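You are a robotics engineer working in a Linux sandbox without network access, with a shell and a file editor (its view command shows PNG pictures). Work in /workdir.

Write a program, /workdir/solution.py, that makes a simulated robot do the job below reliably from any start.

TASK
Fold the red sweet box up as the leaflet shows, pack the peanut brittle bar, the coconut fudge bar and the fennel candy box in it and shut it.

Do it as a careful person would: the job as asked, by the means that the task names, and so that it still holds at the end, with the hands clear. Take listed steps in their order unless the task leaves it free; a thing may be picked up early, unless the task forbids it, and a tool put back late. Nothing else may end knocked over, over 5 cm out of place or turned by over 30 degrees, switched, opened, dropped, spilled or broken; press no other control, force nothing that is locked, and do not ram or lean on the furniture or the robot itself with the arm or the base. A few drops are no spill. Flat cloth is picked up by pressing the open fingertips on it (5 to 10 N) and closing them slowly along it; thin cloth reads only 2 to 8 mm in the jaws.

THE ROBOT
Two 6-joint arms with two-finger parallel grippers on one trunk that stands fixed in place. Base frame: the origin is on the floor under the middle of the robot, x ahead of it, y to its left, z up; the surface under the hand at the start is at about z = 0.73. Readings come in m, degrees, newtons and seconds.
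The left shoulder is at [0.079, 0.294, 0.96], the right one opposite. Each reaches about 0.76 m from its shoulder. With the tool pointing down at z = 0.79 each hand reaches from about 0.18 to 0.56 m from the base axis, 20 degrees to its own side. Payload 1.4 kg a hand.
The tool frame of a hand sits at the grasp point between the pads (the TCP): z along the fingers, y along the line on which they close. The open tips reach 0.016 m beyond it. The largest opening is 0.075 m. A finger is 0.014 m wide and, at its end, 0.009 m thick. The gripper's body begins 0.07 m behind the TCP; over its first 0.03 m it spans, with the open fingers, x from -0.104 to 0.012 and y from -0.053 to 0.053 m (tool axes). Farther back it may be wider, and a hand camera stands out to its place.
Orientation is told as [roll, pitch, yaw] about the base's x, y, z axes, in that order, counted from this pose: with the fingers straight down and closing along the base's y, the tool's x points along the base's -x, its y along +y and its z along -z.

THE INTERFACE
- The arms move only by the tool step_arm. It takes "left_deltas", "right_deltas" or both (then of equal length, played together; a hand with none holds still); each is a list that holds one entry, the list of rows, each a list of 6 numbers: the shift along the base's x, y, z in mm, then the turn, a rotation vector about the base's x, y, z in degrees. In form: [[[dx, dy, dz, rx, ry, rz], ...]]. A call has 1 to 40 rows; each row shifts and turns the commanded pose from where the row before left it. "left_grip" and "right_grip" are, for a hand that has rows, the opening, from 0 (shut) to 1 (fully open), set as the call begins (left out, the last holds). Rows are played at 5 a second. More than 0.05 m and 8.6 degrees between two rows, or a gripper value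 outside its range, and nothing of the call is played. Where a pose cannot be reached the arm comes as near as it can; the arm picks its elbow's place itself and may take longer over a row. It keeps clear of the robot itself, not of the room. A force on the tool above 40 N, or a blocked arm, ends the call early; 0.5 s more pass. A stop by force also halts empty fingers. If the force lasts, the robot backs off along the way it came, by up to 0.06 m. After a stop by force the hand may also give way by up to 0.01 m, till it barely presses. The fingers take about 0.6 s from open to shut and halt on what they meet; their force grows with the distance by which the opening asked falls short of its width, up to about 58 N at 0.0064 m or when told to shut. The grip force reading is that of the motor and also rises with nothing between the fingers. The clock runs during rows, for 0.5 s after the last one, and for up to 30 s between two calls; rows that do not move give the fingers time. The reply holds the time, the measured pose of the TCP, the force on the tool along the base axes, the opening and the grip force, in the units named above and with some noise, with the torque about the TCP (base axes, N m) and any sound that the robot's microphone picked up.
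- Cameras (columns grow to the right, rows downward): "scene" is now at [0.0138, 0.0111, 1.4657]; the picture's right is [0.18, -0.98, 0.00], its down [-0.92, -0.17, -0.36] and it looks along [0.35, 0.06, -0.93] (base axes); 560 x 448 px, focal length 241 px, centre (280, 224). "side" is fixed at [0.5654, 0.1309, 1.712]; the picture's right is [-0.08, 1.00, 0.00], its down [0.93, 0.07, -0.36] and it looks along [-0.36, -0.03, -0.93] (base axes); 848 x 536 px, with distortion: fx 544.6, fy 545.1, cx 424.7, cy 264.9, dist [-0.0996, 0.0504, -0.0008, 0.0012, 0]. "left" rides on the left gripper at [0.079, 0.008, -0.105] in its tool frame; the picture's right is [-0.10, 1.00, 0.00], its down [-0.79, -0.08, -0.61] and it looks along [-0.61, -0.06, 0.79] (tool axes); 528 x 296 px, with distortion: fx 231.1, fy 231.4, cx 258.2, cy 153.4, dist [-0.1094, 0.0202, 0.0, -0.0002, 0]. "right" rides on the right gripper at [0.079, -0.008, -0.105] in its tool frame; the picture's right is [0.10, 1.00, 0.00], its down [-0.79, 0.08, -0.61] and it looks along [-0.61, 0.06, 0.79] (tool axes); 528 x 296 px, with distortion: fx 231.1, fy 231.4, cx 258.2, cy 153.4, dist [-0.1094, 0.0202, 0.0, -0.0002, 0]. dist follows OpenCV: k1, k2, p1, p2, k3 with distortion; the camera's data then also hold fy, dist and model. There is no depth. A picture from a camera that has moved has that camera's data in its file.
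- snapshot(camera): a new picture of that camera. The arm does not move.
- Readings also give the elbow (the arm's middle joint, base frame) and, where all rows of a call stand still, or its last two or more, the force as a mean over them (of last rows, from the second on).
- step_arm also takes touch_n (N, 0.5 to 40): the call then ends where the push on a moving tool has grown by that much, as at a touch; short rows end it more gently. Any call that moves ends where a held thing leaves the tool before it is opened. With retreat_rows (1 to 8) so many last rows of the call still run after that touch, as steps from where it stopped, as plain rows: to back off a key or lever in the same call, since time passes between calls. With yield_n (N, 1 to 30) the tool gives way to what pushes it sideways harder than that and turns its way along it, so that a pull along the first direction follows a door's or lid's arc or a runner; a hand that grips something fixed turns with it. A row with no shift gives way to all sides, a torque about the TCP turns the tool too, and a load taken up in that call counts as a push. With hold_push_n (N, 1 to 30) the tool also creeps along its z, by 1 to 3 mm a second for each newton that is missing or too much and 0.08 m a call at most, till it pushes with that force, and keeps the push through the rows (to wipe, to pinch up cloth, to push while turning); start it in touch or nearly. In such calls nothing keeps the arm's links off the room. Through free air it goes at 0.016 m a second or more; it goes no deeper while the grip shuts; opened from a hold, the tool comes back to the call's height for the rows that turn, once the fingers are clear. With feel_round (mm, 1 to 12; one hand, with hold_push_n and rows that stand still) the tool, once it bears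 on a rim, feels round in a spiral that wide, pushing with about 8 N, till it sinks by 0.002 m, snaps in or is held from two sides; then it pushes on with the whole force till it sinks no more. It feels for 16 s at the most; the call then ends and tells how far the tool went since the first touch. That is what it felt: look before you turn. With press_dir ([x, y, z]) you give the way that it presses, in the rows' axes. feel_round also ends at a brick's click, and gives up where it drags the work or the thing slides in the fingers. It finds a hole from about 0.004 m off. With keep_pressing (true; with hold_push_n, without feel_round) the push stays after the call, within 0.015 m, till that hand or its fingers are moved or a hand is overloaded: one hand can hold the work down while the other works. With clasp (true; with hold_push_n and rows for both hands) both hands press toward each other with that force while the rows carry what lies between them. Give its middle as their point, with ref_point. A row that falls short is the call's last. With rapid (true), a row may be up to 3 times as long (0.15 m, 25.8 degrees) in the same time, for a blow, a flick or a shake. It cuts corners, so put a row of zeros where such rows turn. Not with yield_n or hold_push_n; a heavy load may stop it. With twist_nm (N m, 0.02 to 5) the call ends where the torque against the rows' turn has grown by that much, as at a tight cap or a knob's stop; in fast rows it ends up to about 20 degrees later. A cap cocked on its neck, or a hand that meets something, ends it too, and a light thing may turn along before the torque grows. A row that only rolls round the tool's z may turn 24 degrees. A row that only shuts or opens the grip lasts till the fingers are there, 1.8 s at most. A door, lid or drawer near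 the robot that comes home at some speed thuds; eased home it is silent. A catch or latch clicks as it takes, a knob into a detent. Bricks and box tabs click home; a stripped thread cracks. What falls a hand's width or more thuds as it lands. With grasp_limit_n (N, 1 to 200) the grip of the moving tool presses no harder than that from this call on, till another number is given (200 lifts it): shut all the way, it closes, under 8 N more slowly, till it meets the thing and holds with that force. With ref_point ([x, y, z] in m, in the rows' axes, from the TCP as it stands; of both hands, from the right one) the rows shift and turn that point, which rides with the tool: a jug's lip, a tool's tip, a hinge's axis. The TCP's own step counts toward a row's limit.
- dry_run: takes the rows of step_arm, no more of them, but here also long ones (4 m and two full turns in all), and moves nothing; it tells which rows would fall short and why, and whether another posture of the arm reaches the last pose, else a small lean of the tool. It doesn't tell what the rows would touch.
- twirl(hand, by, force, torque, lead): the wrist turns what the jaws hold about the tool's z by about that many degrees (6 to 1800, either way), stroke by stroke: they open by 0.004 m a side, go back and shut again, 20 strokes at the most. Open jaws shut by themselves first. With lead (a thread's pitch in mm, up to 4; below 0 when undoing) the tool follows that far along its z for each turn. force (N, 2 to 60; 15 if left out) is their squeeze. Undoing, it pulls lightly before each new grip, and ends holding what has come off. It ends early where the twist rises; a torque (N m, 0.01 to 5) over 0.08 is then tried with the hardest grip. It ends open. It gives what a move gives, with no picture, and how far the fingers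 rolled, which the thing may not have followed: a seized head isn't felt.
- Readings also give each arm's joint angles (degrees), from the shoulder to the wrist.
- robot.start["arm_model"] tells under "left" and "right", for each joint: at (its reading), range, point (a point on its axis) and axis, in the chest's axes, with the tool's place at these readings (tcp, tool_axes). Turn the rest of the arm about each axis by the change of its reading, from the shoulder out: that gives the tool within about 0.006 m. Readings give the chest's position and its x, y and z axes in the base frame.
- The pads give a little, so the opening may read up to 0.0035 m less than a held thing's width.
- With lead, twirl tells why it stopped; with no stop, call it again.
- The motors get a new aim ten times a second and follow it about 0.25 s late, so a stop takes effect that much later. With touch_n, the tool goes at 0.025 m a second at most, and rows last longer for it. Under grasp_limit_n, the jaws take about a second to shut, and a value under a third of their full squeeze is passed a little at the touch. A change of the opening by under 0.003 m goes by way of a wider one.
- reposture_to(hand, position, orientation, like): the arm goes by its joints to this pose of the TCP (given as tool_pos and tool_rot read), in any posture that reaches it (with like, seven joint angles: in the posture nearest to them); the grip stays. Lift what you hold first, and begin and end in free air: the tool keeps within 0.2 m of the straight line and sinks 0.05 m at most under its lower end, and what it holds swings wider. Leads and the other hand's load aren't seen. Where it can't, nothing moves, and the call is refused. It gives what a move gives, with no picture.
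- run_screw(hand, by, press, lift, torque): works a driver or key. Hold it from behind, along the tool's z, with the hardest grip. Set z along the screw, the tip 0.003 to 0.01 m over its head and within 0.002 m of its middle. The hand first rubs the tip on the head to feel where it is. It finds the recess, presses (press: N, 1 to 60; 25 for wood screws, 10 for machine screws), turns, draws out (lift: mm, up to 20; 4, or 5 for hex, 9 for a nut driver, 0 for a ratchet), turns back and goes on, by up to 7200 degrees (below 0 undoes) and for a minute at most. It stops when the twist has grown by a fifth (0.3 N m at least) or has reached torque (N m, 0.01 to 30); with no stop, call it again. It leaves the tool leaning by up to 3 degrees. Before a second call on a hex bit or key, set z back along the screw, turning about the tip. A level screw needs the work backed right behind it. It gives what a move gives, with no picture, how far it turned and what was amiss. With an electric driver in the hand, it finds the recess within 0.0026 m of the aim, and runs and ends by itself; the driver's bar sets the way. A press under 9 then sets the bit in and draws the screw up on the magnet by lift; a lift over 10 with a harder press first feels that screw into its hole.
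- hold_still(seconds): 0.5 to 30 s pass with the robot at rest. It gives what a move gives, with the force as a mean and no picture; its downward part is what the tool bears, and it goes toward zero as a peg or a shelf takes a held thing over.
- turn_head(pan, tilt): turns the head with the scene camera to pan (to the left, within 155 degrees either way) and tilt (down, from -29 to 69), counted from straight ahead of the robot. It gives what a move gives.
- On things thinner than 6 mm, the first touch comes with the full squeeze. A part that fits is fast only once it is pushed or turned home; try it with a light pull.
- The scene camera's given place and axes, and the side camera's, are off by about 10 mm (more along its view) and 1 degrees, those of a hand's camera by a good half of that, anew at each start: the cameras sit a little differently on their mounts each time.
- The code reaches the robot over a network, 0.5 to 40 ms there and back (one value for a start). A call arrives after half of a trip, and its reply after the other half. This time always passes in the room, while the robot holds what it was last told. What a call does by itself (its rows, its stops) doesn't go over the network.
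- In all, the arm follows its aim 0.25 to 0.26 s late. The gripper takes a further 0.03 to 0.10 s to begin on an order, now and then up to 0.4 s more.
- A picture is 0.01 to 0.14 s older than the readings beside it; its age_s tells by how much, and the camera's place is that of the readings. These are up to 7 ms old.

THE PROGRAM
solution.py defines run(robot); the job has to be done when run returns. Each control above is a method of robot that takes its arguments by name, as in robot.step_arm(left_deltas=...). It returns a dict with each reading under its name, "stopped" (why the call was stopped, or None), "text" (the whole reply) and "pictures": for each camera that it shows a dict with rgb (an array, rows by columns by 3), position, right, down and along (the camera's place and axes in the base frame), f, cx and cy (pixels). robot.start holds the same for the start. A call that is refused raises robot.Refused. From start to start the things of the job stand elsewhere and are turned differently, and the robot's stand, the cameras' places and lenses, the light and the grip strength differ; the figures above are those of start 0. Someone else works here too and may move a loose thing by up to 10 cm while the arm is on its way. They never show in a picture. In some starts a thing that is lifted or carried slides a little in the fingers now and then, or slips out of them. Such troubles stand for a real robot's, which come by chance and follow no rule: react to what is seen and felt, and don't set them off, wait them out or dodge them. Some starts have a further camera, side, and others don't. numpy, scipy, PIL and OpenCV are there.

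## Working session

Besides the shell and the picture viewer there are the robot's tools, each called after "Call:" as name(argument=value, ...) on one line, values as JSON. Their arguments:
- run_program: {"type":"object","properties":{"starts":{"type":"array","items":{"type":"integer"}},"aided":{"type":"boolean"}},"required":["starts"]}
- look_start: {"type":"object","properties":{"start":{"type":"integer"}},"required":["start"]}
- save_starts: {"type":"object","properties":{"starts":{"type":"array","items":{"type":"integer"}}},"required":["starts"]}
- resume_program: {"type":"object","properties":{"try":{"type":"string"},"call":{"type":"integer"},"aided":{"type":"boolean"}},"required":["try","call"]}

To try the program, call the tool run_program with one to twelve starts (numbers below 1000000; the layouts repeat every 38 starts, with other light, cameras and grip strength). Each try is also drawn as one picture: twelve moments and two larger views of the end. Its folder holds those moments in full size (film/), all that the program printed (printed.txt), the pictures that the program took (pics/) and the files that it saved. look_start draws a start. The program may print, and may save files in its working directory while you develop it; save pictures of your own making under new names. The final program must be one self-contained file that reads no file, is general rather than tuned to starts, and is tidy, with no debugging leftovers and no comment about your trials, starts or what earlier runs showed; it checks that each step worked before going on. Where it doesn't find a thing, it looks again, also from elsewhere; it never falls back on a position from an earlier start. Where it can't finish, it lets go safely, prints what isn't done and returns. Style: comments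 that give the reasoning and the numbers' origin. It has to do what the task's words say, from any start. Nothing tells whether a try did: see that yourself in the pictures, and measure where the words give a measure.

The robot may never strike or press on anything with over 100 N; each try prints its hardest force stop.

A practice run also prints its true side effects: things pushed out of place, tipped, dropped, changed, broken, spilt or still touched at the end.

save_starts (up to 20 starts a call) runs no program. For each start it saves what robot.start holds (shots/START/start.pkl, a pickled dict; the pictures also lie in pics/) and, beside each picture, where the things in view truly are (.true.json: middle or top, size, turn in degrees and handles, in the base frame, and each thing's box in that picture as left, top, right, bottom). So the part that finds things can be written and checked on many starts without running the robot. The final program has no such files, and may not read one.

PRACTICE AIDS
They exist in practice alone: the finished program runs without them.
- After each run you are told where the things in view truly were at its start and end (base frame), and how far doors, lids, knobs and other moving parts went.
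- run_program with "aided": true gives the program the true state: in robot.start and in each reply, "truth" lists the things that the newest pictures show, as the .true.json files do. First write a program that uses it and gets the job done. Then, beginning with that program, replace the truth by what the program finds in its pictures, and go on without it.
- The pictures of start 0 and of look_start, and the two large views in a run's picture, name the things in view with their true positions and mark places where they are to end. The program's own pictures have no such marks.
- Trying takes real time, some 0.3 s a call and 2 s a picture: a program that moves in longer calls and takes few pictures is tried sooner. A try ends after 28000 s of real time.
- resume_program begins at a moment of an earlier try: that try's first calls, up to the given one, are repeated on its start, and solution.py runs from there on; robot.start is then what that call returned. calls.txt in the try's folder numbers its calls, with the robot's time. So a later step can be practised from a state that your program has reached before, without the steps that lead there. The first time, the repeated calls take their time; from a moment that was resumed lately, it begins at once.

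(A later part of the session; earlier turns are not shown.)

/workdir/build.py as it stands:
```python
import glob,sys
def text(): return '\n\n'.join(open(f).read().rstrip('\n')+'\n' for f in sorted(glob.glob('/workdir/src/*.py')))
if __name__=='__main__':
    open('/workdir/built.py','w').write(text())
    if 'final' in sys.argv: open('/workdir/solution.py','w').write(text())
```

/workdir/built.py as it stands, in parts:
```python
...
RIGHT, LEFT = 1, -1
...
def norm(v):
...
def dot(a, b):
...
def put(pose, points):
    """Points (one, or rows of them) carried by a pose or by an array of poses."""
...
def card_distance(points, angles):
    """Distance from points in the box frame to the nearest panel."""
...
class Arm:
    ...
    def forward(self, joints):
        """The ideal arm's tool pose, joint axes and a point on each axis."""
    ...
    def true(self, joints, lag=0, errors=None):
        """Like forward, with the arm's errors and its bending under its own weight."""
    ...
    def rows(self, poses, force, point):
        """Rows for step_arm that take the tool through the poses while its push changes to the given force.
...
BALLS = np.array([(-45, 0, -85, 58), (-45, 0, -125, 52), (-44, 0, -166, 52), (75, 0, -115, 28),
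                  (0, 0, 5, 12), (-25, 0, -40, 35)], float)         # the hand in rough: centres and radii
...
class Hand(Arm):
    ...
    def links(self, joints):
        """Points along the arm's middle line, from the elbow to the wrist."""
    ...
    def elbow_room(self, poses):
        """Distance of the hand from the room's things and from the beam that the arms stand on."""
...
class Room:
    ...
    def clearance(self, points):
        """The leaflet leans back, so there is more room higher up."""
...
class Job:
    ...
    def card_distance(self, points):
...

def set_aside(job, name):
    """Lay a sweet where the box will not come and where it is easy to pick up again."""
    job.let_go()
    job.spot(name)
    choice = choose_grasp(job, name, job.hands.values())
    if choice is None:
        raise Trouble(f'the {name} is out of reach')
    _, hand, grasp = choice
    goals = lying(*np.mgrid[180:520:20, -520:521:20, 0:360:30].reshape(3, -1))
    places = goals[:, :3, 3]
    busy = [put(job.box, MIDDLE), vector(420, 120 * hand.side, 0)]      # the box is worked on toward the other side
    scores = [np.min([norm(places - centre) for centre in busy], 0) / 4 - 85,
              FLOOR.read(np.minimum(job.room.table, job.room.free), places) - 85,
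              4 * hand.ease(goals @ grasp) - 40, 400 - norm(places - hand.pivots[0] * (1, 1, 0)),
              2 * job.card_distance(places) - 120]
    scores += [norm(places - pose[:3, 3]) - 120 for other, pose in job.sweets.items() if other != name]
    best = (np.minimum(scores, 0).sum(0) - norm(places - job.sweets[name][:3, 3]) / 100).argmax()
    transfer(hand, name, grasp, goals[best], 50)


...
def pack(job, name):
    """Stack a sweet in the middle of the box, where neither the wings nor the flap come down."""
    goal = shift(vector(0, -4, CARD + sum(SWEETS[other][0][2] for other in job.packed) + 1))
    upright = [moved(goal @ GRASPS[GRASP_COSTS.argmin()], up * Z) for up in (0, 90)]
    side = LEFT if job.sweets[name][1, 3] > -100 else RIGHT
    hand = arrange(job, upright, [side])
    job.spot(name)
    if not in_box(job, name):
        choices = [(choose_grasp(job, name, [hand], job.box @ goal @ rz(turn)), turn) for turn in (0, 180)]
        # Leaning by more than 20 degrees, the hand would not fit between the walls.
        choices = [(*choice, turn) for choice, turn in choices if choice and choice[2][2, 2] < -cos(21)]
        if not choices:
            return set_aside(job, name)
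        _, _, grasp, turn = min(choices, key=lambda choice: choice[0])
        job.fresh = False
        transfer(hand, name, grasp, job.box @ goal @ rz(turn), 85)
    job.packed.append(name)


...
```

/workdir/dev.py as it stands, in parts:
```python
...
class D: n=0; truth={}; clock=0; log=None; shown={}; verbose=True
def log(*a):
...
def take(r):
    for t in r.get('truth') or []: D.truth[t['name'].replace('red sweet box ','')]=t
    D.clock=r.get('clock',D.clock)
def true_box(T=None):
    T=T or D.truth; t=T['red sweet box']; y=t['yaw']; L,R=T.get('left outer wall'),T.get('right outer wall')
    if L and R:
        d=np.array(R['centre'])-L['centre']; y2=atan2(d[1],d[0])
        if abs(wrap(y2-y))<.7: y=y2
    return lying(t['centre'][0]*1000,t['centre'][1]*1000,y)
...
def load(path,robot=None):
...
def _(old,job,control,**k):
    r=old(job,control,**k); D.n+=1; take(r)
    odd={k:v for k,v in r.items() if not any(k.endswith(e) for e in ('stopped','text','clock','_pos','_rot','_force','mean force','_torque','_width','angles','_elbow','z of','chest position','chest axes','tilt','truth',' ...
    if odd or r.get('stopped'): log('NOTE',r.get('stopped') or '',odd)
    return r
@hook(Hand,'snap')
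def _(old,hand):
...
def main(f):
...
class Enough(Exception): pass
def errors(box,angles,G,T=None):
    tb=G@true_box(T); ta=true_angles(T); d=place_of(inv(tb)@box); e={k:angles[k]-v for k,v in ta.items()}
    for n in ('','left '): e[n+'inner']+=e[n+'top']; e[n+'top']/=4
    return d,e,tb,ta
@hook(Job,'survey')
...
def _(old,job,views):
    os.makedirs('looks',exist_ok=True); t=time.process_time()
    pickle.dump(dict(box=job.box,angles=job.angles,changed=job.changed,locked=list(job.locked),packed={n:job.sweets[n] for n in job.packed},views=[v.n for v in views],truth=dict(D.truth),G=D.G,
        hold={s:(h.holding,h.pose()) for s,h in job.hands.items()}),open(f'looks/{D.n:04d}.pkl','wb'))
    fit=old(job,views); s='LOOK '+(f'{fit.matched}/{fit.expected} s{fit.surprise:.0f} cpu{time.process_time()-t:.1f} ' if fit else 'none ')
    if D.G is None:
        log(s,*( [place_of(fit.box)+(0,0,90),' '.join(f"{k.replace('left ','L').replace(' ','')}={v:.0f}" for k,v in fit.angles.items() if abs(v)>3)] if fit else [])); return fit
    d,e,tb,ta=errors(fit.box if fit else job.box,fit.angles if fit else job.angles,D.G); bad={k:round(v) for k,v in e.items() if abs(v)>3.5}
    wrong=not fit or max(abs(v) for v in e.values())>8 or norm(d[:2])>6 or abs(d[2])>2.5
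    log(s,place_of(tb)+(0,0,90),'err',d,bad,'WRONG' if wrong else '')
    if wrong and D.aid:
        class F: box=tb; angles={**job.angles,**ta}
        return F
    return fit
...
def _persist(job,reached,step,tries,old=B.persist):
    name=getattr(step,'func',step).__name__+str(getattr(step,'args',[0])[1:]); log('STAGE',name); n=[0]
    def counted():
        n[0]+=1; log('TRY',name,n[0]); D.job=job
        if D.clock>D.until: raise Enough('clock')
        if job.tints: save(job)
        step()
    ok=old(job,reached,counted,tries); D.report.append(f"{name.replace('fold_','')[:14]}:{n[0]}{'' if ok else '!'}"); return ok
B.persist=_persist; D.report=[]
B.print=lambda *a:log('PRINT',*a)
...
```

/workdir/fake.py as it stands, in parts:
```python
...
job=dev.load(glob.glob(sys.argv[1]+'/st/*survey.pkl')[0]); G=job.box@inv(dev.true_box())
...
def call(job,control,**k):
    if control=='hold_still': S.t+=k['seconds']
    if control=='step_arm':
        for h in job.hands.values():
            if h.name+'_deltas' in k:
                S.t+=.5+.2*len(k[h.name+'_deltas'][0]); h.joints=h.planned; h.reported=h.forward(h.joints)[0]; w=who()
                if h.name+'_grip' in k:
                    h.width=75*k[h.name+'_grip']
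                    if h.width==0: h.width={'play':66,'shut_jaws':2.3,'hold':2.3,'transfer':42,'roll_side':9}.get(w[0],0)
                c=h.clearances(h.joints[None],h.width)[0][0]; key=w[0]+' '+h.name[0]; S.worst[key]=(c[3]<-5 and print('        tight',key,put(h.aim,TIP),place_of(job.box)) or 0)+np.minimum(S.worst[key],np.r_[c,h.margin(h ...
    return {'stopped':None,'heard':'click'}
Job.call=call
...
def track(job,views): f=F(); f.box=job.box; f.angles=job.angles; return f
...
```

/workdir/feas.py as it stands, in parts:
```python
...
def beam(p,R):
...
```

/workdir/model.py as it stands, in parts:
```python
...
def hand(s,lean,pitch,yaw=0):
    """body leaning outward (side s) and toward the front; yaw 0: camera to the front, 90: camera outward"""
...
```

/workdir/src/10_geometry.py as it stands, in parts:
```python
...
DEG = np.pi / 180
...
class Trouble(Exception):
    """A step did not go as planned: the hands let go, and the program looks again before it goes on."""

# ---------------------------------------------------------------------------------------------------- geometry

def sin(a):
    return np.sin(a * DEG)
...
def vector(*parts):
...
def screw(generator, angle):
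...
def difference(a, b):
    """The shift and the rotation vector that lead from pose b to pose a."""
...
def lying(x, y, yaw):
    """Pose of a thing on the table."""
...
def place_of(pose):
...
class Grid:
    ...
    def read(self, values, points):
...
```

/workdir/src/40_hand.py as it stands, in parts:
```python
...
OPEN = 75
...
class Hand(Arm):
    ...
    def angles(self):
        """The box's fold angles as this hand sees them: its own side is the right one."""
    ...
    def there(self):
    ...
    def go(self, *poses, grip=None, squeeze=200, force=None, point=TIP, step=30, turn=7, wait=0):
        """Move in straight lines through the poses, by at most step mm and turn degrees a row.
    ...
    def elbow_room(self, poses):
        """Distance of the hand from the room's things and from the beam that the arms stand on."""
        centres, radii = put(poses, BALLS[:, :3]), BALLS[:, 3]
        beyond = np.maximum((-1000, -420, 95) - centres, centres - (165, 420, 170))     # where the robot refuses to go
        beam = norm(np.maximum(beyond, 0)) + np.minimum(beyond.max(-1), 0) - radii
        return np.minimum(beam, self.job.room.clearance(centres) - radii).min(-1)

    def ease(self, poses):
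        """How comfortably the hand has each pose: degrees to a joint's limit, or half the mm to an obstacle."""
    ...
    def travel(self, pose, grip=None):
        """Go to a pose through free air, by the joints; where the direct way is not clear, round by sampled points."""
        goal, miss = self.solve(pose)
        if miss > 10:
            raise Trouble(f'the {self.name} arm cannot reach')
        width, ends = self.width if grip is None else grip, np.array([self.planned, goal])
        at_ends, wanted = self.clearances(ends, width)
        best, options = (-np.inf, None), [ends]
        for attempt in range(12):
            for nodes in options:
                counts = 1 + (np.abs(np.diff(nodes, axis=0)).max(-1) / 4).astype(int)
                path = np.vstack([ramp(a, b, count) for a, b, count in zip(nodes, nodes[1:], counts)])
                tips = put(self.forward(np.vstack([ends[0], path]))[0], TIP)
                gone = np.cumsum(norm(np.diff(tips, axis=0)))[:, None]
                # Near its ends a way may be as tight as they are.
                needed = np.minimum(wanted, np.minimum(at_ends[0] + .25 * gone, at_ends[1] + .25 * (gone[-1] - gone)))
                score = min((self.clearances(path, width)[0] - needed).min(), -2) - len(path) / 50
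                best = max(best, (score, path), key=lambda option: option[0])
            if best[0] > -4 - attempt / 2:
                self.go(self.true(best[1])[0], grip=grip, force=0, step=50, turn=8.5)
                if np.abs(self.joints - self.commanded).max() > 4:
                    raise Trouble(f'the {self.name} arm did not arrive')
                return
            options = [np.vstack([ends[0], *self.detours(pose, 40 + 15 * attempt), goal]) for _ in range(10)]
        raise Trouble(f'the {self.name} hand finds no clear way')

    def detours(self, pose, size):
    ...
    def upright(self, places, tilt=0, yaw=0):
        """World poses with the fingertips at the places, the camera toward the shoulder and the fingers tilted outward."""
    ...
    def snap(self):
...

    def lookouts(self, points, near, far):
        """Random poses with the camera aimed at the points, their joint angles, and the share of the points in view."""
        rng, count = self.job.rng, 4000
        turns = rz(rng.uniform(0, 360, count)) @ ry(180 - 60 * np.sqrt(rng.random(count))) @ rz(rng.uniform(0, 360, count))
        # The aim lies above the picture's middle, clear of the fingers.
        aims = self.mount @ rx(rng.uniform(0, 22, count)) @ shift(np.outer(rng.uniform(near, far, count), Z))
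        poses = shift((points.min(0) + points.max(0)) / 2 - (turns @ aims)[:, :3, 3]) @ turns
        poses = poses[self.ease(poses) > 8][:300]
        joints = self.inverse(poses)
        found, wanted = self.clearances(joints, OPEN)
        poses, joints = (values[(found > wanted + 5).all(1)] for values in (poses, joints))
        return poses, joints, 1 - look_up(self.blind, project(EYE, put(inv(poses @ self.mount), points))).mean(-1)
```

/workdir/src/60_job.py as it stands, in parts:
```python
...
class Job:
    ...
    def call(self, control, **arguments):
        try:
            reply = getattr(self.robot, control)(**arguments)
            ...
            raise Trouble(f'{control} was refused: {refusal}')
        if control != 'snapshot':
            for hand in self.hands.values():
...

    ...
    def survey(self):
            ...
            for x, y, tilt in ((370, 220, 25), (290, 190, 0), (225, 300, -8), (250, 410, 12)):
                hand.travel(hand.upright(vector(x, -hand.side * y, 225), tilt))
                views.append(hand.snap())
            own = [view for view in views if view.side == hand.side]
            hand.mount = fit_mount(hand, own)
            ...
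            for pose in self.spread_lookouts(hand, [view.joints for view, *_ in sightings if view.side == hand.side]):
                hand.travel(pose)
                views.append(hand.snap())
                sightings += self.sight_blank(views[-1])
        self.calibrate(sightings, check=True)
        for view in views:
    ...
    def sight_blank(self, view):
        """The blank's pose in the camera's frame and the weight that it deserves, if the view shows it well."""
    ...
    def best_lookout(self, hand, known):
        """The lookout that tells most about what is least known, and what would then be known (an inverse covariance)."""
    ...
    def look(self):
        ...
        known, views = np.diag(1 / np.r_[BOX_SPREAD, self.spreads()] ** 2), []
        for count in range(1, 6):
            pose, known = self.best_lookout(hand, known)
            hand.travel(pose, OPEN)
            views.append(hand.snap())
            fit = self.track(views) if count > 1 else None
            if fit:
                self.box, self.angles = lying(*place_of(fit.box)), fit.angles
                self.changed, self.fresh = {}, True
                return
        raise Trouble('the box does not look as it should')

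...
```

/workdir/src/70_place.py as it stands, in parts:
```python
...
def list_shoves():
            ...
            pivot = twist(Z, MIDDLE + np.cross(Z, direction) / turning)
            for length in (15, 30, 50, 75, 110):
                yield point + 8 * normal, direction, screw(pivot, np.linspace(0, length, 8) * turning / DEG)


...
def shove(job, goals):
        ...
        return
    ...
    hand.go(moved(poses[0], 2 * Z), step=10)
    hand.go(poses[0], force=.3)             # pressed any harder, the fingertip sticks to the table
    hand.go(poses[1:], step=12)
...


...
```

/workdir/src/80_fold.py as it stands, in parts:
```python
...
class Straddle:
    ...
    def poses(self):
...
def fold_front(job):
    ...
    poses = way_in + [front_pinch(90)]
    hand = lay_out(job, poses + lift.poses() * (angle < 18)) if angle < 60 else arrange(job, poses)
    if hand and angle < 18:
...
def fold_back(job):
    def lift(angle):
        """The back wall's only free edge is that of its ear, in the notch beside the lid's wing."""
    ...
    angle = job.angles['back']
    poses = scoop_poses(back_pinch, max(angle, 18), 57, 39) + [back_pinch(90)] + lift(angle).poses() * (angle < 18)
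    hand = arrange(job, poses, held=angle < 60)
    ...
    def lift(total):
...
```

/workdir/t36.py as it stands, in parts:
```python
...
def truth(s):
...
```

Call:
run_program(starts=[3])

```text
start 3: the program ran to its end; ended at 18 s after 346 calls; force stops 0; side effects: none; picture: runs/090_start3/film.png
truly, at the start (base frame, m): red sweet box middle [0.414, -0.085, 0.731], turned -94.0 degrees; peanut brittle bar middle [0.222, 0.152, 0.738], turned 72.0 degrees; red sweet box inside top [0.418, -0.085, 0.733], turned -94.0 degrees; coconut fudge bar middle [0.377, 0.342, 0.738], turned -89.0 degrees; fennel candy box middle [0.375, 0.215, 0.739], turned -135.0 degrees; red sweet box front wall middle [0.323, -0.079, 0.731], turned to 0.0 degrees (shut 90.0, open 0.0); red sweet box right front ear middle [0.316, -0.195, 0.731], turned to -0.0 degrees (shut 90.0, open 0.0); red sweet box left front ear middle [0.332, 0.037, 0.731], turned to -0.0 degrees (shut 90.0, open 0.0); red sweet box right outer wall middle [0.405, -0.211, 0.731], turned to -0.0 degrees (shut 90.0, open 0.0); red sweet box left outer wall middle [0.422, 0.041, 0.731], turned to -0.0 degrees (shut 90.0, open 0.0); red sweet box right wall top middle [0.403, -0.246, 0.731], turned to 0.0 degrees (shut 90.0, open 0.0); red sweet box back wall middle [0.505, -0.091, 0.731], turned to -0.0 degrees (shut 90.0, open 0.0); red sweet box left wall top middle [0.425, 0.077, 0.731], turned to 0.0 degrees (shut 90.0, open 0.0); red sweet box right inner wall middle [0.4, -0.282, 0.731], turned to 0.0 degrees (shut 90.0, open 0.0); red sweet box right back ear middle [0.496, -0.207, 0.731], turned to 0.0 degrees (shut 90.0, open 0.0); red sweet box left back ear middle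 [0.512, 0.025, 0.731], turned to 0.0 degrees (shut 90.0, open 0.0)
truly, at the end (base frame, m): red sweet box middle [0.414, -0.085, 0.731], turned -94.0 degrees; peanut brittle bar middle [0.222, 0.152, 0.738], turned 72.0 degrees; red sweet box inside top [0.418, -0.085, 0.733], turned -94.0 degrees; coconut fudge bar middle [0.377, 0.342, 0.738], turned -89.0 degrees; fennel candy box middle [0.375, 0.215, 0.739], turned -135.0 degrees; red sweet box front wall middle [0.323, -0.079, 0.731], turned to 0.0 degrees (shut 90.0, open 0.0); red sweet box right front ear middle [0.316, -0.195, 0.731], turned to -0.0 degrees (shut 90.0, open 0.0); red sweet box left front ear middle [0.332, 0.037, 0.731], turned to -0.0 degrees (shut 90.0, open 0.0); red sweet box right outer wall middle [0.405, -0.211, 0.731], turned to -0.0 degrees (shut 90.0, open 0.0); red sweet box left outer wall middle [0.422, 0.041, 0.731], turned to -0.0 degrees (shut 90.0, open 0.0); red sweet box right wall top middle [0.403, -0.246, 0.731], turned to 0.0 degrees (shut 90.0, open 0.0); red sweet box back wall middle [0.505, -0.091, 0.731], turned to -0.0 degrees (shut 90.0, open 0.0); red sweet box left wall top middle [0.425, 0.077, 0.731], turned to 0.0 degrees (shut 90.0, open 0.0); red sweet box right inner wall middle [0.4, -0.282, 0.731], turned to 0.0 degrees (shut 90.0, open 0.0); red sweet box right back ear middle [0.496, -0.207, 0.731], turned to 0.0 degrees (shut 90.0, open 0.0); red sweet box left back ear middle [0.512, 0.025, 0.731], turned to 0.0 degrees (shut 90.0, open 0.0)
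truly, parts that move: red sweet box front wall turns from 90 (shut) to 0 (open) degrees: 0 at the start, 0 to 0 on the way, 0 at the end; red sweet box right front ear turns from 90 (shut) to 0 (open) degrees: -0 at the start, -0 to -0 on the way, -0 at the end; red sweet box left front ear turns from 90 (shut) to 0 (open) degrees: -0 at the start, -0 to -0 on the way, -0 at the end; red sweet box right outer wall turns from 90 (shut) to 0 (open) degrees: -0 at the start, -0 to -0 on the way, -0 at the end; red sweet box left outer wall turns from 90 (shut) to 0 (open) degrees: -0 at the start, -0 to -0 on the way, -0 at the end; red sweet box right wall top turns from 90 (shut) to 0 (open) degrees: 0 at the start, 0 to 0 on the way, 0 at the end; red sweet box back wall turns from 90 (shut) to 0 (open) degrees: -0 at the start, -0 to -0 on the way, -0 at the end; red sweet box left wall top turns from 90 (shut) to 0 (open) degrees: 0 at the start, 0 to 0 on the way, 0 at the end
{'stopped': None, 'text': 'every row is in reach', 'every row is in reach': '', 'pictures': {}}
{'stopped': None, 'text': "right hand would fall short: row 2, 3 (row 2: the arm would meet the robot's body; short by 0.063 m and 0.0 degrees; another posture of the arm reaches the last pose)", 'right hand would fall short': "row 2, 3 (row 2: the arm would meet the robot's body; short by 0.063 m and 0.0 degrees; another posture of the arm reaches the last pose)", 'pictures': {}}
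343 100.08460426330566
calls 1 clock 2 real 102 cpu 4
```

```bash
cd /workdir; cat > t40.py <<'E'
import pickle,re,dev
from dev import *
out,S=pickle.load(open('runs/090_start3/dry.pkl','rb'))
pickle.dump(S,open('v/s.pkl','wb')); job=load('v/s.pkl'); R,L=job.hands[RIGHT],job.hands[LEFT]
import collections
C=collections.Counter(); rows=[]
for path,r in out:
    t=r['text']; m=re.search(r'\(row (\d+): ([^;]*);',t)
    if not m:
        C['ok']+=1; P=R.forward(path)[0]; rows.append(('ok',R.elbow_room(P).min(),None)); continue
    i=int(m.group(1))-1; C[m.group(2)]+=1; q=path[i]; P,_,pts=R.forward(q)
    c=put(P,BALLS[:,:3]); beyond=np.maximum((-1000,-420,95)-c,c-(165,420,170)); beam=norm(np.maximum(beyond,0))+np.minimum(beyond.max(-1),0)-BALLS[:,3]
    arm=cKDTree(L.links(L.joints)).query(R.links(q))[0].min()
    if beam[[0,1,2,4,5]].min()>12 : print(m.group(2)[-16:],i,q.round(),'tcp',P[:3,3].round(),'elb',pts[2].round(),'j4',pts[3].round(),beam.min().round(),arm.round())
print(C); print(np.sort([r[1] for r in rows])[:30])
E
python3 t40.py | cut -c1-200 | head -70
```

```text
the robot's body 26 [101.   5. 128.  77. 137.  -7.] tcp [ 157. -145.  232.] elb [  52. -259.  493.] j4 [ 10. -43. 370.] 29.0 378.0
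the robot's body 24 [ 73. -25. 135.  70. 148.  37.] tcp [ 218. -218.  258.] elb [  34. -386.  470.] j4 [ 107. -146.  443.] 83.0 455.0
the robot's body 26 [ -1. -64. 161.  54.  52.  66.] tcp [ 167. -166.  212.] elb [-157. -298.  345.] j4 [  93. -300.  377.] 27.0 617.0
et the other arm 26 [ 65.  65.  46.  39. 148. -29.] tcp [431. 129. 168.] elb [170. -66. 343.] j4 [277. 160. 311.] 97.0 216.0
the robot's body 24 [62. 54. 85. 17. 51. 86.] tcp [182. 214.  76.] elb [172. -94. 384.] j4 [270.  87. 239.] 1.0 314.0
the robot's body 28 [ 39. -77. 155.  46.  94. -27.] tcp [ 207. -220.  229.] elb [-124. -450.  291.] j4 [  54. -305.  398.] 43.0 589.0
the robot's body 29 [-59. -59. 135.  85.  73.  70.] tcp [ 175. -319.  269.] elb [ -46. -123.  366.] j4 [  69. -315.  482.] 83.0 467.0
the robot's body 29 [  4. -55. 148.  41.  67.  15.] tcp [ 237. -213.  243.] elb [-135. -312.  383.] j4 [ 113. -297.  429.] 73.0 606.0
the robot's body 29 [ 62.  60.  79.  -0.  26. -47.] tcp [198. 245.  60.] elb [178. -80. 360.] j4 [274. 100. 212.] 18.0 316.0
the robot's body 18 [-68. -39.  49. -20. 105.  70.] tcp [ -12. -127.  931.] elb [   5. -165.  435.] j4 [  -0. -151.  687.] 538.0 475.0
the robot's body 29 [-28. -69. 141.  69.  84.  44.] tcp [ 181. -313.  256.] elb [-139. -192.  325.] j4 [  49. -294.  459.] 72.0 570.0
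the robot's body 23 [ 47.  31. 123.  10.  39. -43.] tcp [210.  26.  61.] elb [ 165. -187.  457.] j4 [274. -68. 264.] 28.0 442.0
the robot's body 13 [ 57.  36. 122.  26. 116.   7.] tcp [ 259. -115.   17.] elb [ 154. -153.  444.] j4 [234. -29. 240.] -20.0 423.0
the robot's body 26 [ 95.  14. 111.  32. 147.  41.] tcp [154.  70. 206.] elb [  53. -216.  486.] j4 [ 35.  17. 393.] 6.0 310.0
the robot's body 24 [ 55. -40. 141.  67.  96. -46.] tcp [ 167. -229.  207.] elb [ -26. -424.  431.] j4 [ 117. -217.  445.] 20.0 524.0
the robot's body 25 [ -5. -46. 137.  59.  84.  -0.] tcp [ 218. -296.  238.] elb [-110. -286.  413.] j4 [ 136. -306.  468.] 73.0 608.0
the robot's body 25 [ -1. -50. 136.  80. 111.  28.] tcp [ 134. -342.  235.] elb [-121. -297.  401.] j4 [ 120. -301.  474.] 49.0 607.0
the robot's body 29 [ 38.  42. 134. -33.  38.  52.] tcp [235.  32.  52.] elb [ 215. -178.  426.] j4 [ 276. -130.  186.] -9.0 503.0
the robot's body 27 [ 29. -31. 150.  29. 106.  -0.] tcp [ 266. -237.  165.] elb [ -40. -357.  457.] j4 [ 171. -237.  388.] 23.0 559.0
the robot's body 19 [ 71. -10. 140.  79. 119. -38.] tcp [ 181. -270.  214.] elb [  51. -326.  490.] j4 [ 125. -113.  378.] 22.0 435.0
the robot's body 26 [-42.   2. 146.  40.  45.  -3.] tcp [ 242. -308.  132.] elb [  81. -318.  494.] j4 [ 217. -439.  319.] 22.0 624.0
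the robot's body 24 [ 53. -46. 146.  64. 100. -38.] tcp [ 172. -241.  198.] elb [ -43. -437.  412.] j4 [ 108. -236.  432.] 13.0 542.0
the robot's body 29 [ 34. -46. 154.  67. 141.  96.] tcp [ 205. -325.  184.] elb [ -82. -395.  412.] j4 [ 127. -255.  396.] 2.0 570.0
the robot's body 20 [-82. -27. 142.  75.  72.  63.] tcp [ 161. -374.  201.] elb [  46. -203.  466.] j4 [  82. -447.  413.] 15.0 511.0
the robot's body 26 [ 35.  36. 137.   5.  26. -71.] tcp [195. -45.  21.] elb [ 204. -198.  443.] j4 [ 276. -147.  206.] 15.0 517.0
the robot's body 25 [ 60.  37. 106.  22.  62. -37.] tcp [216.  73.  49.] elb [ 150. -147.  442.] j4 [249.  22. 283.] 12.0 358.0
the robot's body 25 [-21.  28. 157. -28.  31.   1.] tcp [ 304. -240.   50.] elb [ 195. -351.  463.] j4 [ 232. -365.  213.] -2.0 666.0
the robot's body 26 [119. -48. 161.  50. 146. -94.] tcp [ 146. -121.  243.] elb [ 145. -453.  408.] j4 [  24. -235.  367.] 24.0 559.0
the robot's body 29 [ 99. -16. 134.  19. 135.  13.] tcp [122.  10. 248.] elb [  69. -353.  483.] j4 [  29. -111.  422.] 51.0 393.0
the robot's body 28 [-48. -59. 136.  69.  37. -40.] tcp [ 214. -297.  297.] elb [ -78. -147.  366.] j4 [  73. -315.  479.] 93.0 499.0
the robot's body 27 [ 64.  61.  62.  76.  77. -32.] tcp [214.  44.  61.] elb [171. -76. 360.] j4 [277. 138. 278.] 16.0 250.0
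the robot's body 15 [-22.  40. 129.  39.  61. -32.] tcp [ 228. -303.   18.] elb [ 235. -371.  433.] j4 [ 335. -411.  205.] -17.0 694.0
the robot's body 24 [101.   0. 134.  67. 143. -75.] tcp [181. -96. 240.] elb [  56. -280.  494.] j4 [ 14. -66. 367.] 23.0 399.0
the robot's body 17 [-64. -41.  58. -21. 102.  21.] tcp [  -9. -201.  923.] elb [  -7. -161.  428.] j4 [  -2. -172.  680.] 533.0 479.0
the robot's body 26 [ -2. -52. 156.  34.  82.  27.] tcp [ 253. -266.  188.] elb [-129. -292.  391.] j4 [ 123. -303.  390.] 34.0 615.0
the robot's body 19 [ -8.  24. 135.  55.  56.  18.] tcp [ 200. -214.  118.] elb [ 184. -318.  472.] j4 [ 329. -340.  266.] 21.0 631.0
the robot's body 22 [ -1. -30. 135.  69.  46. -16.] tcp [ 181. -195.  247.] elb [ -53. -299.  458.] j4 [ 199. -302.  453.] 63.0 607.0
the robot's body 28 [  99.   39.   82.   75.  147. -107.] tcp [157. 124. 236.] elb [  31. -118.  436.] j4 [ -8. 120. 362.] 20.0 247.0
et the other arm 29 [ 66.  68.  33.  68. 118.  11.] tcp [332. 145. 114.] elb [166. -58. 331.] j4 [268. 172. 343.] 46.0 198.0
the robot's body 26 [ 25.  59. 103.  72.  51. -43.] tcp [ 189. -149.   46.] elb [ 284. -196.  365.] j4 [ 404. -140.  150.] 43.0 536.0
the robot's body 29 [ 79. -80. 145.  63.  88. -52.] tcp [ 113. -178.  265.] elb [  15. -536.  275.] j4 [  52. -344.  434.] 80.0 601.0
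the robot's body 24 [-38. -67. 149.  63.  76. -43.] tcp [ 165. -367.  211.] elb [-116. -163.  333.] j4 [  69. -307.  427.] 25.0 536.0
the robot's body 29 [ -3. -65. 137.  71.  33. -48.] tcp [ 152. -183.  302.] elb [-160. -288.  339.] j4 [  54. -300.  473.] 87.0 607.0
the robot's body 9 [ 57.  34. 108.  58.  97.  29.] tcp [192. -93.  77.] elb [ 151. -158.  448.] j4 [256.   8. 290.] 5.0 367.0
the robot's body 18 [ 71.  -9. 133.  80. 122.   7.] tcp [ 169. -244.  222.] elb [  52. -322.  490.] j4 [129. -98. 405.] 37.0 414.0
the robot's body 23 [ 50. -57. 144.  49. 124.  -6.] tcp [ 234. -245.  263.] elb [ -69. -453.  375.] j4 [  87. -268.  445.] 87.0 545.0
Counter({'ok': 275, "the arm would meet the robot's body": 66, 'the arm would meet the other arm': 2})
[-144.9  -82.4  -80.8  -72.4  -67.6  -64.1  -61.4  -60.   -47.1  -42.9  -34.9  -32.6  -31.   -27.2  -24.6  -24.2  -23.2  -20.2  -20.1  -18.2  -17.9  -17.3  -16.8  -16.4  -15.3  -14.1  -13.2  -12.1  -1
```

```bash
cd /workdir; cat > t40.py <<'E'
import pickle,re,dev
from dev import *
out,S=pickle.load(open('runs/090_start3/dry.pkl','rb'))
pickle.dump(S,open('v/s.pkl','wb')); job=load('v/s.pkl'); R,L=job.hands[RIGHT],job.hands[LEFT]
def seg(p,a,b):
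    t=np.clip(dot(p-a,b-a)/dot(b-a,b-a),0,1); return norm(p-a-t[...,None]*(b-a))
def feats(q):
    P,_,pts=R.forward(q); c=put(P,BALLS[:,:3]); r=BALLS[:,3]
    beyond=np.maximum((-1000,-420,95)-c,c-(165,420,170)); beam=norm(np.maximum(beyond,0))+np.minimum(beyond.max(-1),0)-r
    up=seg(c,pts[1],pts[2])-r; col=seg(c,np.array([60,-300,170.]),np.array([60,-300,240.]))-r
    l=R.links(q); mast=min((norm(c[:,:2])-r).min(),norm(l[:,:2]).min()-45)
    n=[0,1,2,4,5]
    return np.array([beam[n].min(),beam[3],up[n].min(),up[3],col[n].min(),col[3],mast])
ok=[];bad=[]
for path,r in out:
    m=re.search(r'\(row (\d+): ([^;]*);',r['text']); i=int(m.group(1))-1 if m else 30
    ok+=[feats(q) for q in path[:i]]
    if m and 'body' in m.group(2): bad.append(feats(path[i]))
ok=np.array(ok); bad=np.array(bad)
print('ok low',np.sort(ok,0)[[0,3,10,30,100]].round())
for b in bad[np.argsort(bad[:,0])]: print(b.round(),end='')
E
python3 t40.py
```

```text
ok low [[-31. -33.  31.  27.  46.  33. -22.]
 [-20. -24.  43.  31.  55.  35.  -4.]
 [-15. -14.  54.  36.  66.  44.   7.]
 [-10.   0.  69.  45.  77.  58.  24.]
 [  8.  15.  86.  59.  97.  76.  49.]]
[-20.  22. 231. 175. 288. 204.  98.][-19.  80.  30.  75.  47.  79. 178.][-16. 124. 129. 145. 149. 175. 101.][-15.  62.  51. 126.  62. 140. 167.][-10.  91. 176. 160. 195. 182. 116.][ -8.  79. 100.  47. 100.  88. 354.][ -8. 139. 185. 285. 203. 296. 177.][ -6.  54. 210. 135. 237. 190. 123.][ -4.  35. 237. 195. 306. 237. 129.][ -4.  19. 226. 161. 273. 208. 135.][ -2. 149. 180. 196. 212. 271. -10.][ -1. -14. 164. 133. 181. 146. 122.][ -1. 113.  67. 163.  86. 199.  33.][ -0.  88.  96.  36. 111.  55. 248.][  1.  54. 204. 144. 237. 172. 110.][  3.  14. 188. 169. 210. 183. 140.][  4.  51. 214. 256. 247. 289.  85.][  4.  11. 128.  49. 130.  66. 209.][  5.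  67. 218. 241. 269. 244. 170.][  6.  43. 214. 182. 251. 259. 180.][ 12. -37.  61.  66.  75.  54. 186.][ 12.  90. 180. 178. 176. 202. 205.][ 12.  64. 258. 288. 341. 302. 159.][ 13.  99.  61.  67.  76.  73. 195.][ 14.   5. 217. 161. 250. 200. 133.][ 14. -20. 227. 178. 265. 174. 167.][ 15. 139.  51. 125.  68. 142. 163.][ 15.  97. 205. 281. 218. 257. 185.][ 15.   1. 266. 282. 419. 438. 151.][ 16.  67. 211. 185. 381. 325. 142.][ 18. 115. 273. 393. 450. 498. 150.][ 20. 150. 213. 277. 341. 453. -34.][ 20. 115.  72.  87.  86.  96. 182.][ 21.  54. 141.  79. 144. 111. 277.][ 21.   6. 243. 250. 305. 272.  -6.][ 22.  22. 128.  38. 144.  56. 283.][ 22. 153.  59.  89.  76. 133. 123.][ 23. 167. 127. 187. 147. 236.  22.][ 24. 168.  47. 152.  59. 158. 127.][ 25.  62.  52.  45.  61.  45. 155.][ 27. 114.  37. 109.  48. 110. 170.][ 28.  66. 240. 273. 285. 267. 193.][ 29. 145. 128.  66. 150. 131.  -1.][ 29.   2.  48.  76.  60.  91. 220.][ 37. 139.  90.  27. 106.  85. 117.][ 42.  -2. 158. 158. 163. 126. 322.][ 43.  56. 207. 154. 222. 174. 225.][ 49. 114.  57.  27.  68.  53. 243.][ 60.  43.  69.  32.  74.  37. 218.][ 63. 109. 114.  30. 126.  51. 252.][ 64.  51. 200. 149. 222. 168.   7.][ 65.  34.  88.  46.  95.  59. 245.][ 65.  23. 122.  43. 134.  62. 247.][ 67. -17. 192. 136. 193. 122. 364.][ 70.  -9. 239. 227. 271. 232. 172.][ 72. 117.  70.  84.  74.  87. 191.][ 73. 102. 112.  33. 123.  42. 250.][ 80.  99.  66.  85.  69.  81. 175.][ 83. 186.  62. 147.  64. 161.  86.][ 90.  73. 114.  42. 121.  48. 242.][ 91.  83. 124.  35. 137.  49. 130.][104.  87. 113.  37. 122.  39. 207.][118.  87. 111.  29. 111.  30. 210.][123.  93. 117.  33. 118.  34. 122.][533. 623. 274. 382. 483. 556. 112.][538. 646. 274. 391. 496. 600.  80.]
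```

```bash
cd /workdir; sed -n '/fold_front() 1/,/Traceback/p' runs/089_start3/log.txt | cut -c1-170 | head -50; sed -n '/fold_front() 1/,/Traceback/p' runs/089_start5/log.txt | cut -c1-170
```

```text
56 123s TRY fold_front() 1
57 139s travel:621 l [ 420 -142  214] err[ 1 -1 -1][-1  0  0] F[0. 0. 0.] w75.1  | box[ 0.  0. -0.] t0
58 144s travel:621 r [-161  187   38] err[-6  5  6][1 1 0] F[0. 0. 0.] w0.0  | box[ 0.  0. -0.] t0
59 145s shove:1467 r [-157  180    4] err[-1 -3 -1][-1  0  0] F[0. 0. 0.] w0.0  | box[ 0.  0. -0.] t0
60 146s shove:1468 r [-156  180    3] err[-1 -3  1][-1  0  0] F[ 0.   0.  -0.3] w0.0  | box[ 0.  0. -0.] t0
61 151s shove:1469 r [ 76 238   7] err[-6  4  5][1 1 1] F[ 0.   0.  -0.3] w0.0  | box[ 35.6   6.4 -16.8] t0
62 152s shove:1471 r [-149  178   34] err[ 1 -2 -4][ 0 -1  0] F[0. 0. 0.] w0.0  | box[-28.2 -14.7  25.6] t0
63 156s travel:621 r [ -8 -64  71] err[2 0 0][0 0 0] F[0. 0. 0.] w75.2  | box[-28.2 -14.7  25.6] t0
65 159s travel:621 r [-22 -62 105] err[-1  0  2][0 0 0] F[0. 0. 0.] w75.2  | box[-28.2 -14.7  25.6] t0
66 159s LOOK none  [ 404.5 -123.8  -20.9] err [ 31.7   1.  -25.6] {} WRONG
66 159s TRY fold_front() 2
67 165s travel:621 r [-96 255  31] err[-1  1 -1][0 0 0] F[0. 0. 0.] w0.0  | box[-0.  0. -0.] t0
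68 166s shove:1467 r [-95 254   5] err[0 0 1][0 0 0] F[0. 0. 0.] w0.0  | box[-0.  0. -0.] t0
69 167s shove:1468 r [-97 253   4] err[-2  0  1][0 0 0] F[ 0.   0.  -0.3] w0.0  | box[-0.  0. -0.] t0
70 172s shove:1469 r [126 258   7] err[-6  3  4][1 1 1] F[ 0.   0.  -0.3] w0.0  | box[14.4  4.4 -8.3] t0
71 173s shove:1471 r [-90 250  36] err[-1 -2 -1][0 0 0] F[0. 0. 0.] w0.0  | box[-16.4 -12.6  31.5] t0
72 180s travel:621 r [133  99  81] err[-1  3  1][1 0 0] F[0. 0. 0.] w75.1  | box[-16.4 -12.6  31.5] t0
74 183s travel:621 r [ 87 121  76] err[-1  0 -1][0 0 0] F[0. 0. 0.] w75.1  | box[-16.4 -12.6  31.5] t0
75 183s LOOK none  [ 403.4 -138.8  -29.2] err [ 20.6   2.2 -31.5] {} WRONG
75 183s TRY fold_front() 3
76 190s travel:621 r [-153  182   29] err[ 3 -1 -4][0 0 0] F[0. 0. 0.] w0.0  | box[-0.   0.  -0.2] t0
77 191s shove:1467 r [-155  180    4] err[ 0 -3 -1][0 0 0] F[0. 0. 0.] w0.0  | box[-0.   0.  -0.2] t0
78 192s shove:1468 r [-155  179    2] err[ 1 -3 -1][0 0 0] F[ 0.   0.  -0.3] w0.0  | box[-0.   0.  -0.2] t0
79 195s shove:1469 r [  3 238   5] err[-4  2  3][1 1 1] F[ 0.   0.  -0.3] w0.0  | box[12.7  5.9 -9.4] t0
80 196s shove:1471 r [-151  180   36] err[-1 -1 -1][0 0 0] F[0. 0. 0.] w0.0  | box[-29.6 -14.4  19.5] t0
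81 201s travel:621 r [150 105  70] err[1 0 1][0 0 0] F[0. 0. 0.] w74.7  | box[-29.6 -14.4  19.5] t0
83 204s travel:621 r [133  92  88] err[ 1 -1 -2][0 0 1] F[0. 0. 0.] w74.7  | box[-29.6 -14.4  19.5] t0
84 204s LOOK none  [ 402.4 -152.8  -38.6] err [ 32.7   3.6 -19.5] {} WRONG
84 204s TRY fold_front() 4
85 210s travel:621 r [ -82 -142   31] err[-3 -2  1][0 1 0] F[0. 0. 0.] w0.2  | box[-0.  0.  0.] t0
86 211s shove:1467 r [ -79 -141    2] err[ 0  0 -1][0 0 0] F[0. 0. 0.] w0.2  | box[-0.  0.  0.] t0
87 212s shove:1468 r [ -79 -141    0] err[0 0 0][0 0 0] F[ 0.   0.  -0.3] w0.2  | box[-0.  0.  0.] t0
88 214s shove:1469 r [-110  -92    0] err[ 3 -4  0][-1 -1  0] F[ 0.   0.  -0.3] w0.2  | box[-5.2 29.1 -6.6] t0
89 216s shove:1471 r [ -80 -139   36] err[-1 -2  0][0 0 0] F[0. 0. 0.] w0.2  | box[7.7 1.2 2.2] t0
90 220s travel:621 r [154  95  75] err[ 0 -1  0][0 0 0] F[0. 0. 0.] w74.8  | box[7.7 1.2 2.2] t0
92 222s travel:621 r [130 104  66] err[-1 -1 -1][0 0 0] F[0. 0. 0.] w74.8  | box[7.7 1.2 2.2] t0
93 222s LOOK 428/475 s2 cpu0.2  [ 429.3 -167.9  -45.2] err [-0.2  0.1 -0. ] {} 
93 222s TRY fold_front() 5
93 222s Traceback (most recent call last):
55 117s TRY fold_front() 1
56 131s travel:621 l [-465 -206  216] err[-1  1  1][0 0 0] F[0. 0. 0.] w75.0  | box[ 0.  0. -0.] t0
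57 134s travel:621 r [ 96 253  28] err[ 1  0 -2][0 0 1] F[0. 0. 0.] w0.2  | box[ 0.  0. -0.] t0
58 135s shove:1467 r [ 96 256   0] err[ 1  2 -2][0 0 0] F[0. 0. 0.] w0.2  | box[ 0.  0. -0.] t0
59 136s shove:1468 r [ 96 256   0] err[1 2 0][1 0 0] F[ 0.   0.  -0.3] w0.2  | box[ 0.  0. -0.] t0
60 141s shove:1469 r [-128  258    0] err[4 3 0][ 1 -1  0] F[ 0.   0.  -0.3] w0.2  | box[-39.3 -13.1  35.2] t0
61 142s shove:1471 r [ 92 252  35] err[2 0 0][0 0 0] F[0. 0. 0.] w0.2  | box[-14.  -10.1  -4.6] t0
62 145s travel:621 r [124  34  72] err[-3  1 -1][0 0 0] F[0. 0. 0.] w75.0  | box[-14.  -10.1  -4.6] t0
64 150s travel:621 r [138 157  83] err[-2 -1  2][0 0 0] F[0. 0. 0.] w75.0  | box[-14.  -10.1  -4.6] t0
65 150s Traceback (most recent call last):
```

```bash
cd /workdir; python3 - <<'E'
import re
def sub(f,a,b,n=1):
    s=open(f).read(); assert s.count(a)>=1,(f,a); s=s.replace(a,b) if n==0 else s.replace(a,b,n); open(f,'w').write(s)
sub('src/10_geometry.py','''

# ---------------------------------------------------------------------------------------------------- geometry''','''

class Blocked(Trouble):
    """A move was given up before it began."""


# ---------------------------------------------------------------------------------------------------- geometry''')
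f='src/40_hand.py'
sub(f,'''        """Distance of the hand from the room's things and from the beam that the arms stand on."""''','''        """Distance of the hand from the room's things and from where the robot refuses to go, as dry runs map it."""''')
sub(f,'''centres - (165, 420, 170))     # where the robot refuses to go
        beam = norm(np.maximum(beyond, 0)) + np.minimum(beyond.max(-1), 0) - radii
        return np.minimum(beam, self.job.room.clearance(centres) - radii).min(-1)''','''centres - (165, 420, 170))
        beam = norm(np.maximum(beyond, 0)) + np.minimum(beyond.max(-1), 0)
        shoulder = norm(centres - (*self.pivots[0, :2], 220)) - 60
        mast = norm(centres[..., :2]) - 15
        return (np.min([beam, shoulder, mast, self.job.room.clearance(centres)], 0) - radii).min(-1)''')
sub(f,'''            raise Trouble(f'the {self.name} arm cannot reach')
        width''','''            raise Blocked(f'the {self.name} arm cannot reach')
        width''')
sub(f,'''            if best[0] > -4 - attempt / 2:
                self.go(self.true(best[1])[0], grip=grip, force=0, step=50, turn=8.5)
                if np.abs(self.joints - self.commanded).max() > 4:
                    raise Trouble(f'the {self.name} arm did not arrive')
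                return
''','''            if best[0] > -4 - attempt / 2:
                if self.permitted(best[1]):
                    self.go(self.true(best[1])[0], grip=grip, force=0, step=50, turn=8.5)
                    if np.abs(self.joints - self.commanded).max() > 4:
                        raise Trouble(f'the {self.name} arm did not arrive')
                    return
                best = -np.inf, None
''')
sub(f,'''        raise Trouble(f'the {self.name} hand finds no clear way')
''','''        raise Blocked(f'the {self.name} hand finds no clear way')

    def permitted(self, path):
        """Whether the robot lets the arm pass through these joint angles."""
        commands = np.concatenate([[self.command], self.forward(path[::-1][::1 + len(path) // 40][::-1])[0]])
        rows = difference(commands[1:], commands[:-1])
        return 'fall short' not in self.job.call('dry_run', **{self.name + '_deltas': [rows.tolist()]})['text']
''')
sub(f,'''    def lookouts(self, points, near, far):''','''    def snap_from(self, pose):
        """A list with the view from there, or an empty one if the hand cannot get there."""
        try:
            self.travel(pose, OPEN)
        except Blocked:
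            return []
        return [self.snap()]

    def lookouts(self, points, near, far):''')
f='src/60_job.py'
sub(f,"if control != 'snapshot':","if control not in ('snapshot', 'dry_run'):")
sub(f,'''                hand.travel(hand.upright(vector(x, -hand.side * y, 225), tilt))
                views.append(hand.snap())
''','''                views += hand.snap_from(hand.upright(vector(x, -hand.side * y, 225), tilt))
''')
sub(f,'''                hand.travel(pose)
                views.append(hand.snap())
                sightings += self.sight_blank(views[-1])
''','''                for view in hand.snap_from(pose):
                    views.append(view)
                    sightings += self.sight_blank(view)
''')
sub(f,'''        for count in range(1, 6):
            pose, known = self.best_lookout(hand, known)
            hand.travel(pose, OPEN)
            views.append(hand.snap())
            fit = self.track(views) if count > 1 else None
            if fit:
                self.box, self.angles = lying(*place_of(fit.box)), fit.angles
                self.changed, self.fresh = {}, True
                return
''','''        for _ in range(7):
            pose, then = self.best_lookout(hand, known)
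            for view in hand.snap_from(pose):
                views, known = [*views, view], then
                fit = self.track(views) if len(views) > 1 else None
                if fit:
                    self.box, self.angles = lying(*place_of(fit.box)), fit.angles
                    self.changed, self.fresh = {}, True
                    return
''')
sub(f,'''        hand.travel(pose, OPEN)
        return [hand.snap()]''','''        return hand.snap_from(pose)''')
f='src/80_fold.py'
sub(f,"poses + lift.poses() * (angle < 18))","poses + (lift.poses() if angle < 18 else []))")
sub(f,"+ lift(angle).poses() * (angle < 18)","+ (lift(angle).poses() if angle < 18 else [])")
f='src/70_place.py'
sub(f,'''            for length in (15, 30, 50, 75, 110):
                yield point + 8 * normal, direction, screw(pivot, np.linspace(0, length, 8) * turning / DEG)''','''            lever = norm(put(pivot, point))
            for length in (20, 45, 75, 110, 150):           # of the fingertip's way
                yield point + 8 * normal, direction, screw(pivot, np.linspace(0, length, 8) * np.sign(turning) / lever / DEG)''')
sub(f,"force=.3)             # pressed","force=1)              # pressed")
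f='dev.py'
sub(f,"D.truth[t['name'].replace('red sweet box ','')]=t","D.truth[t['name'].replace('red sweet box ','')]=dict(t,n=D.n)")
sub(f,"    if L and R:\n","    if L and R and L.get('n')==R.get('n')==t.get('n'):\n")
sub(f,"for n in ('','left '): e[n+'inner']+=e[n+'top']; e[n+'top']/=4","""for n in ('','left '):
        if n+'inner' in e and n+'top' in e: e[n+'inner']+=e[n+'top']; e[n+'top']/=4""")
sub(f,"    d,e,tb,ta=errors(fit.box if fit else job.box,fit.angles if fit else job.angles,D.G); bad","    T={k:t for k,t in D.truth.items() if t['n']>=views[0].n-1 or k=='red sweet box'}\n    d,e,tb,ta=errors(fit.box if fit else job.box,fit.angles if fit else job.angles,D.G,T); bad")
sub(f,"max(abs(v) for v in e.values())>8","max([abs(v) for v in e.values()]+[0])>8")
sub(f,"    r=old(job,control,**k); D.n+=1; take(r)\n","    r=old(job,control,**k); D.n+=1; take(r)\n    if control=='dry_run':\n        if 'fall short' in r['text']: log('DRY',r['text'][:150])\n        return r\n")
sub('fake.py',"return {'stopped':None,","return {'stopped':None,'text':'',")
E
python3 build.py; time python3 fake.py runs/088_start3 2>&1 | tail -45
```

```text
      shoved to [ 385. -139.  -30.]
      shoved to [ 449. -157.  -48.]
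      place [ 420. -140.  -60.] ['right'] [12.]
raise the front wall True sim 108 pics 8 cpu 11.6
      place [ 345. -120.  -30.] ['right', 'left'] [6.]
        tight travel r [ 315. -128.  106.] [ 420. -140. -150.]
      place [ 345. -120.  -30.] ['right', 'left'] [8.]
      place [ 345. -120.   12.] ['right'] [12.]
raise the back wall True sim 231 pics 16 cpu 8.5
      place [ 345. -120.    6.] ['right', 'left'] [12.]
fold in the back ears True sim 277 pics 20 cpu 2.7
      place [ 345. -120.    6.] ['right', 'left'] [12.]
fold in the front ears True sim 308 pics 22 cpu 1.9
      place [ 345. -120.    6.] ['left', 'right'] [8.]
fold in the back ears True sim 362 pics 26 cpu 2.9
      place [ 360. -120.    0.] ['left', 'right'] [12.]
fold in the front ears True sim 396 pics 30 cpu 2.6
      place [ 360. -120.    0.] ['left', 'right'] [7.]
      moved fennel candy box [360. 220.  60.]
      place [ 360. -120.    0.] ['left', 'right'] [7.]
      moved fennel candy box [360. 220.  60.]
      place [ 360. -120.   -6.] ['left', 'right'] [12.]
lock the side walls True sim 661 pics 50 cpu 13.0
      place [ 405. -100.   -6.] ['right', 'left'] [12.]
      place [ 405. -100.   -6.] ['right', 'left'] [12.]
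      place [ 405. -100.   -6.] ['right', 'left'] [7.]
lock the side walls True sim 809 pics 60 cpu 7.4
      place [375. -60.  -6.] ['left'] [12.]
      moved peanut brittle bar [371. -60. -96.]
pack the peanut brittle bar True sim 869 pics 66 cpu 3.8
      place [375. -60.  -6.] ['left'] [9.]
      moved coconut fudge bar [371. -60. -96.]
pack the coconut fudge bar True sim 899 pics 70 cpu 2.4
      place [360. -40.  -6.] ['left'] [12.]
      moved fennel candy box [356. -40. -96.]
pack the fennel candy box True sim 955 pics 76 cpu 3.3
      place [360. -40.  -6.] ['right', 'left'] [12.]
fold in the lid's wings True sim 993 pics 80 cpu 2.8
      place [360. -40.  -6.] ['left', 'right'] [12.]
fold in the lid's wings True sim 1042 pics 84 cpu 2.6
      place [360. -40.  -6.] ['right'] [9.]
fold the tuck flap True sim 1076 pics 86 cpu 2.4
      place [360. -40.  -6.] ['right'] [12.]
shut the lid True sim 1111 pics 88 cpu 2.0
real	1m12.420s
user	1m5.883s
sys	0m6.579s
```

```bash
cd /workdir; cat > ed.py <<'E'
def sub(f,a,b):
    f=f if '.' in f else __import__('glob').glob(f'/workdir/src/{f}*')[0]
    s=open(f).read(); assert s.count(a)==1,(f,s.count(a),a); open(f,'w').write(s.replace(a,b))
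E
python3 - <<'E'
from ed import sub
sub('75','''def set_aside(job, name):
    """Lay a sweet where the box will not come and where it is easy to pick up again."""''','''def set_aside(job, name, avoid):
    """Lay a sweet away from the points to avoid, where the box will not come and where it is easy to pick up again."""''')
sub('75','''2 * job.card_distance(places) - 120]''','''2 * job.card_distance(places) - 120, 2 * cKDTree(avoid).query(places)[0] - 170]''')
sub('75',"        set_aside(job, name)\n        job.fresh","        set_aside(job, name, points)\n        job.fresh")
sub('75',"return set_aside(job, name)","return set_aside(job, name, job.box[None, :3, 3])")
sub('dev.py',"        if D.clock>D.until: raise Enough('clock')\n","        if D.clock>D.until: raise Enough('clock')\n        if n[0]>D.tries.get(name.split('(')[0],3): raise Enough('tries '+name)\n")
sub('dev.py',"B.persist=_persist;","D.tries={'fold_front':11,'fold_side':9,'fold_back':6}\nB.persist=_persist;")
sub('dev.py',"name=getattr(step,'func',step).__name__+str(getattr(step,'args',[0])[1:]);","name=getattr(step,'func',step).__name__.replace('<lambda>','survey')+str(getattr(step,'args',(0,))[1:]).replace(',)',')').replace(' ','').replace(\"'\",'');")
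E
python3 build.py; cat > solution.py <<'E'
import sys; sys.path.insert(0,'/workdir')
from dev import *
D.most=3; D.until=1500
run=main(whole)
E
cat > lg.py <<'E'
"""lg.py run start [from [to]] : filtered log"""
import sys,re
run,start=sys.argv[1:3]; a=[int(x) for x in sys.argv[3:] if x.isdigit()]
for l in open(f'runs/{int(run):03d}_start{start}/log.txt'):
    m=re.match(r'(\d+) ',l); n=int(m.group(1)) if m else None
    l=re.sub(r'\[ +','[',re.sub(r' +',' ',l)).replace('. ',' ').replace('.]',']').replace('-0 ','0 ').replace('-0]','0]').replace(' F[0 0 0]','').replace(' t0','').replace(' | box',' |')
    if a:
        if n is not None and a[0]<=n<=(a[1] if len(a)>1 else 1e9): print(l[:200],end='' if len(l)<=200 else '\n')
    elif re.search('TROUBLE|LOOK|STAGE|NOTE|PLACE|DRY|Error',l): print(l[:200],end='' if len(l)<=200 else '\n')
E
```

```text
(no output)
```

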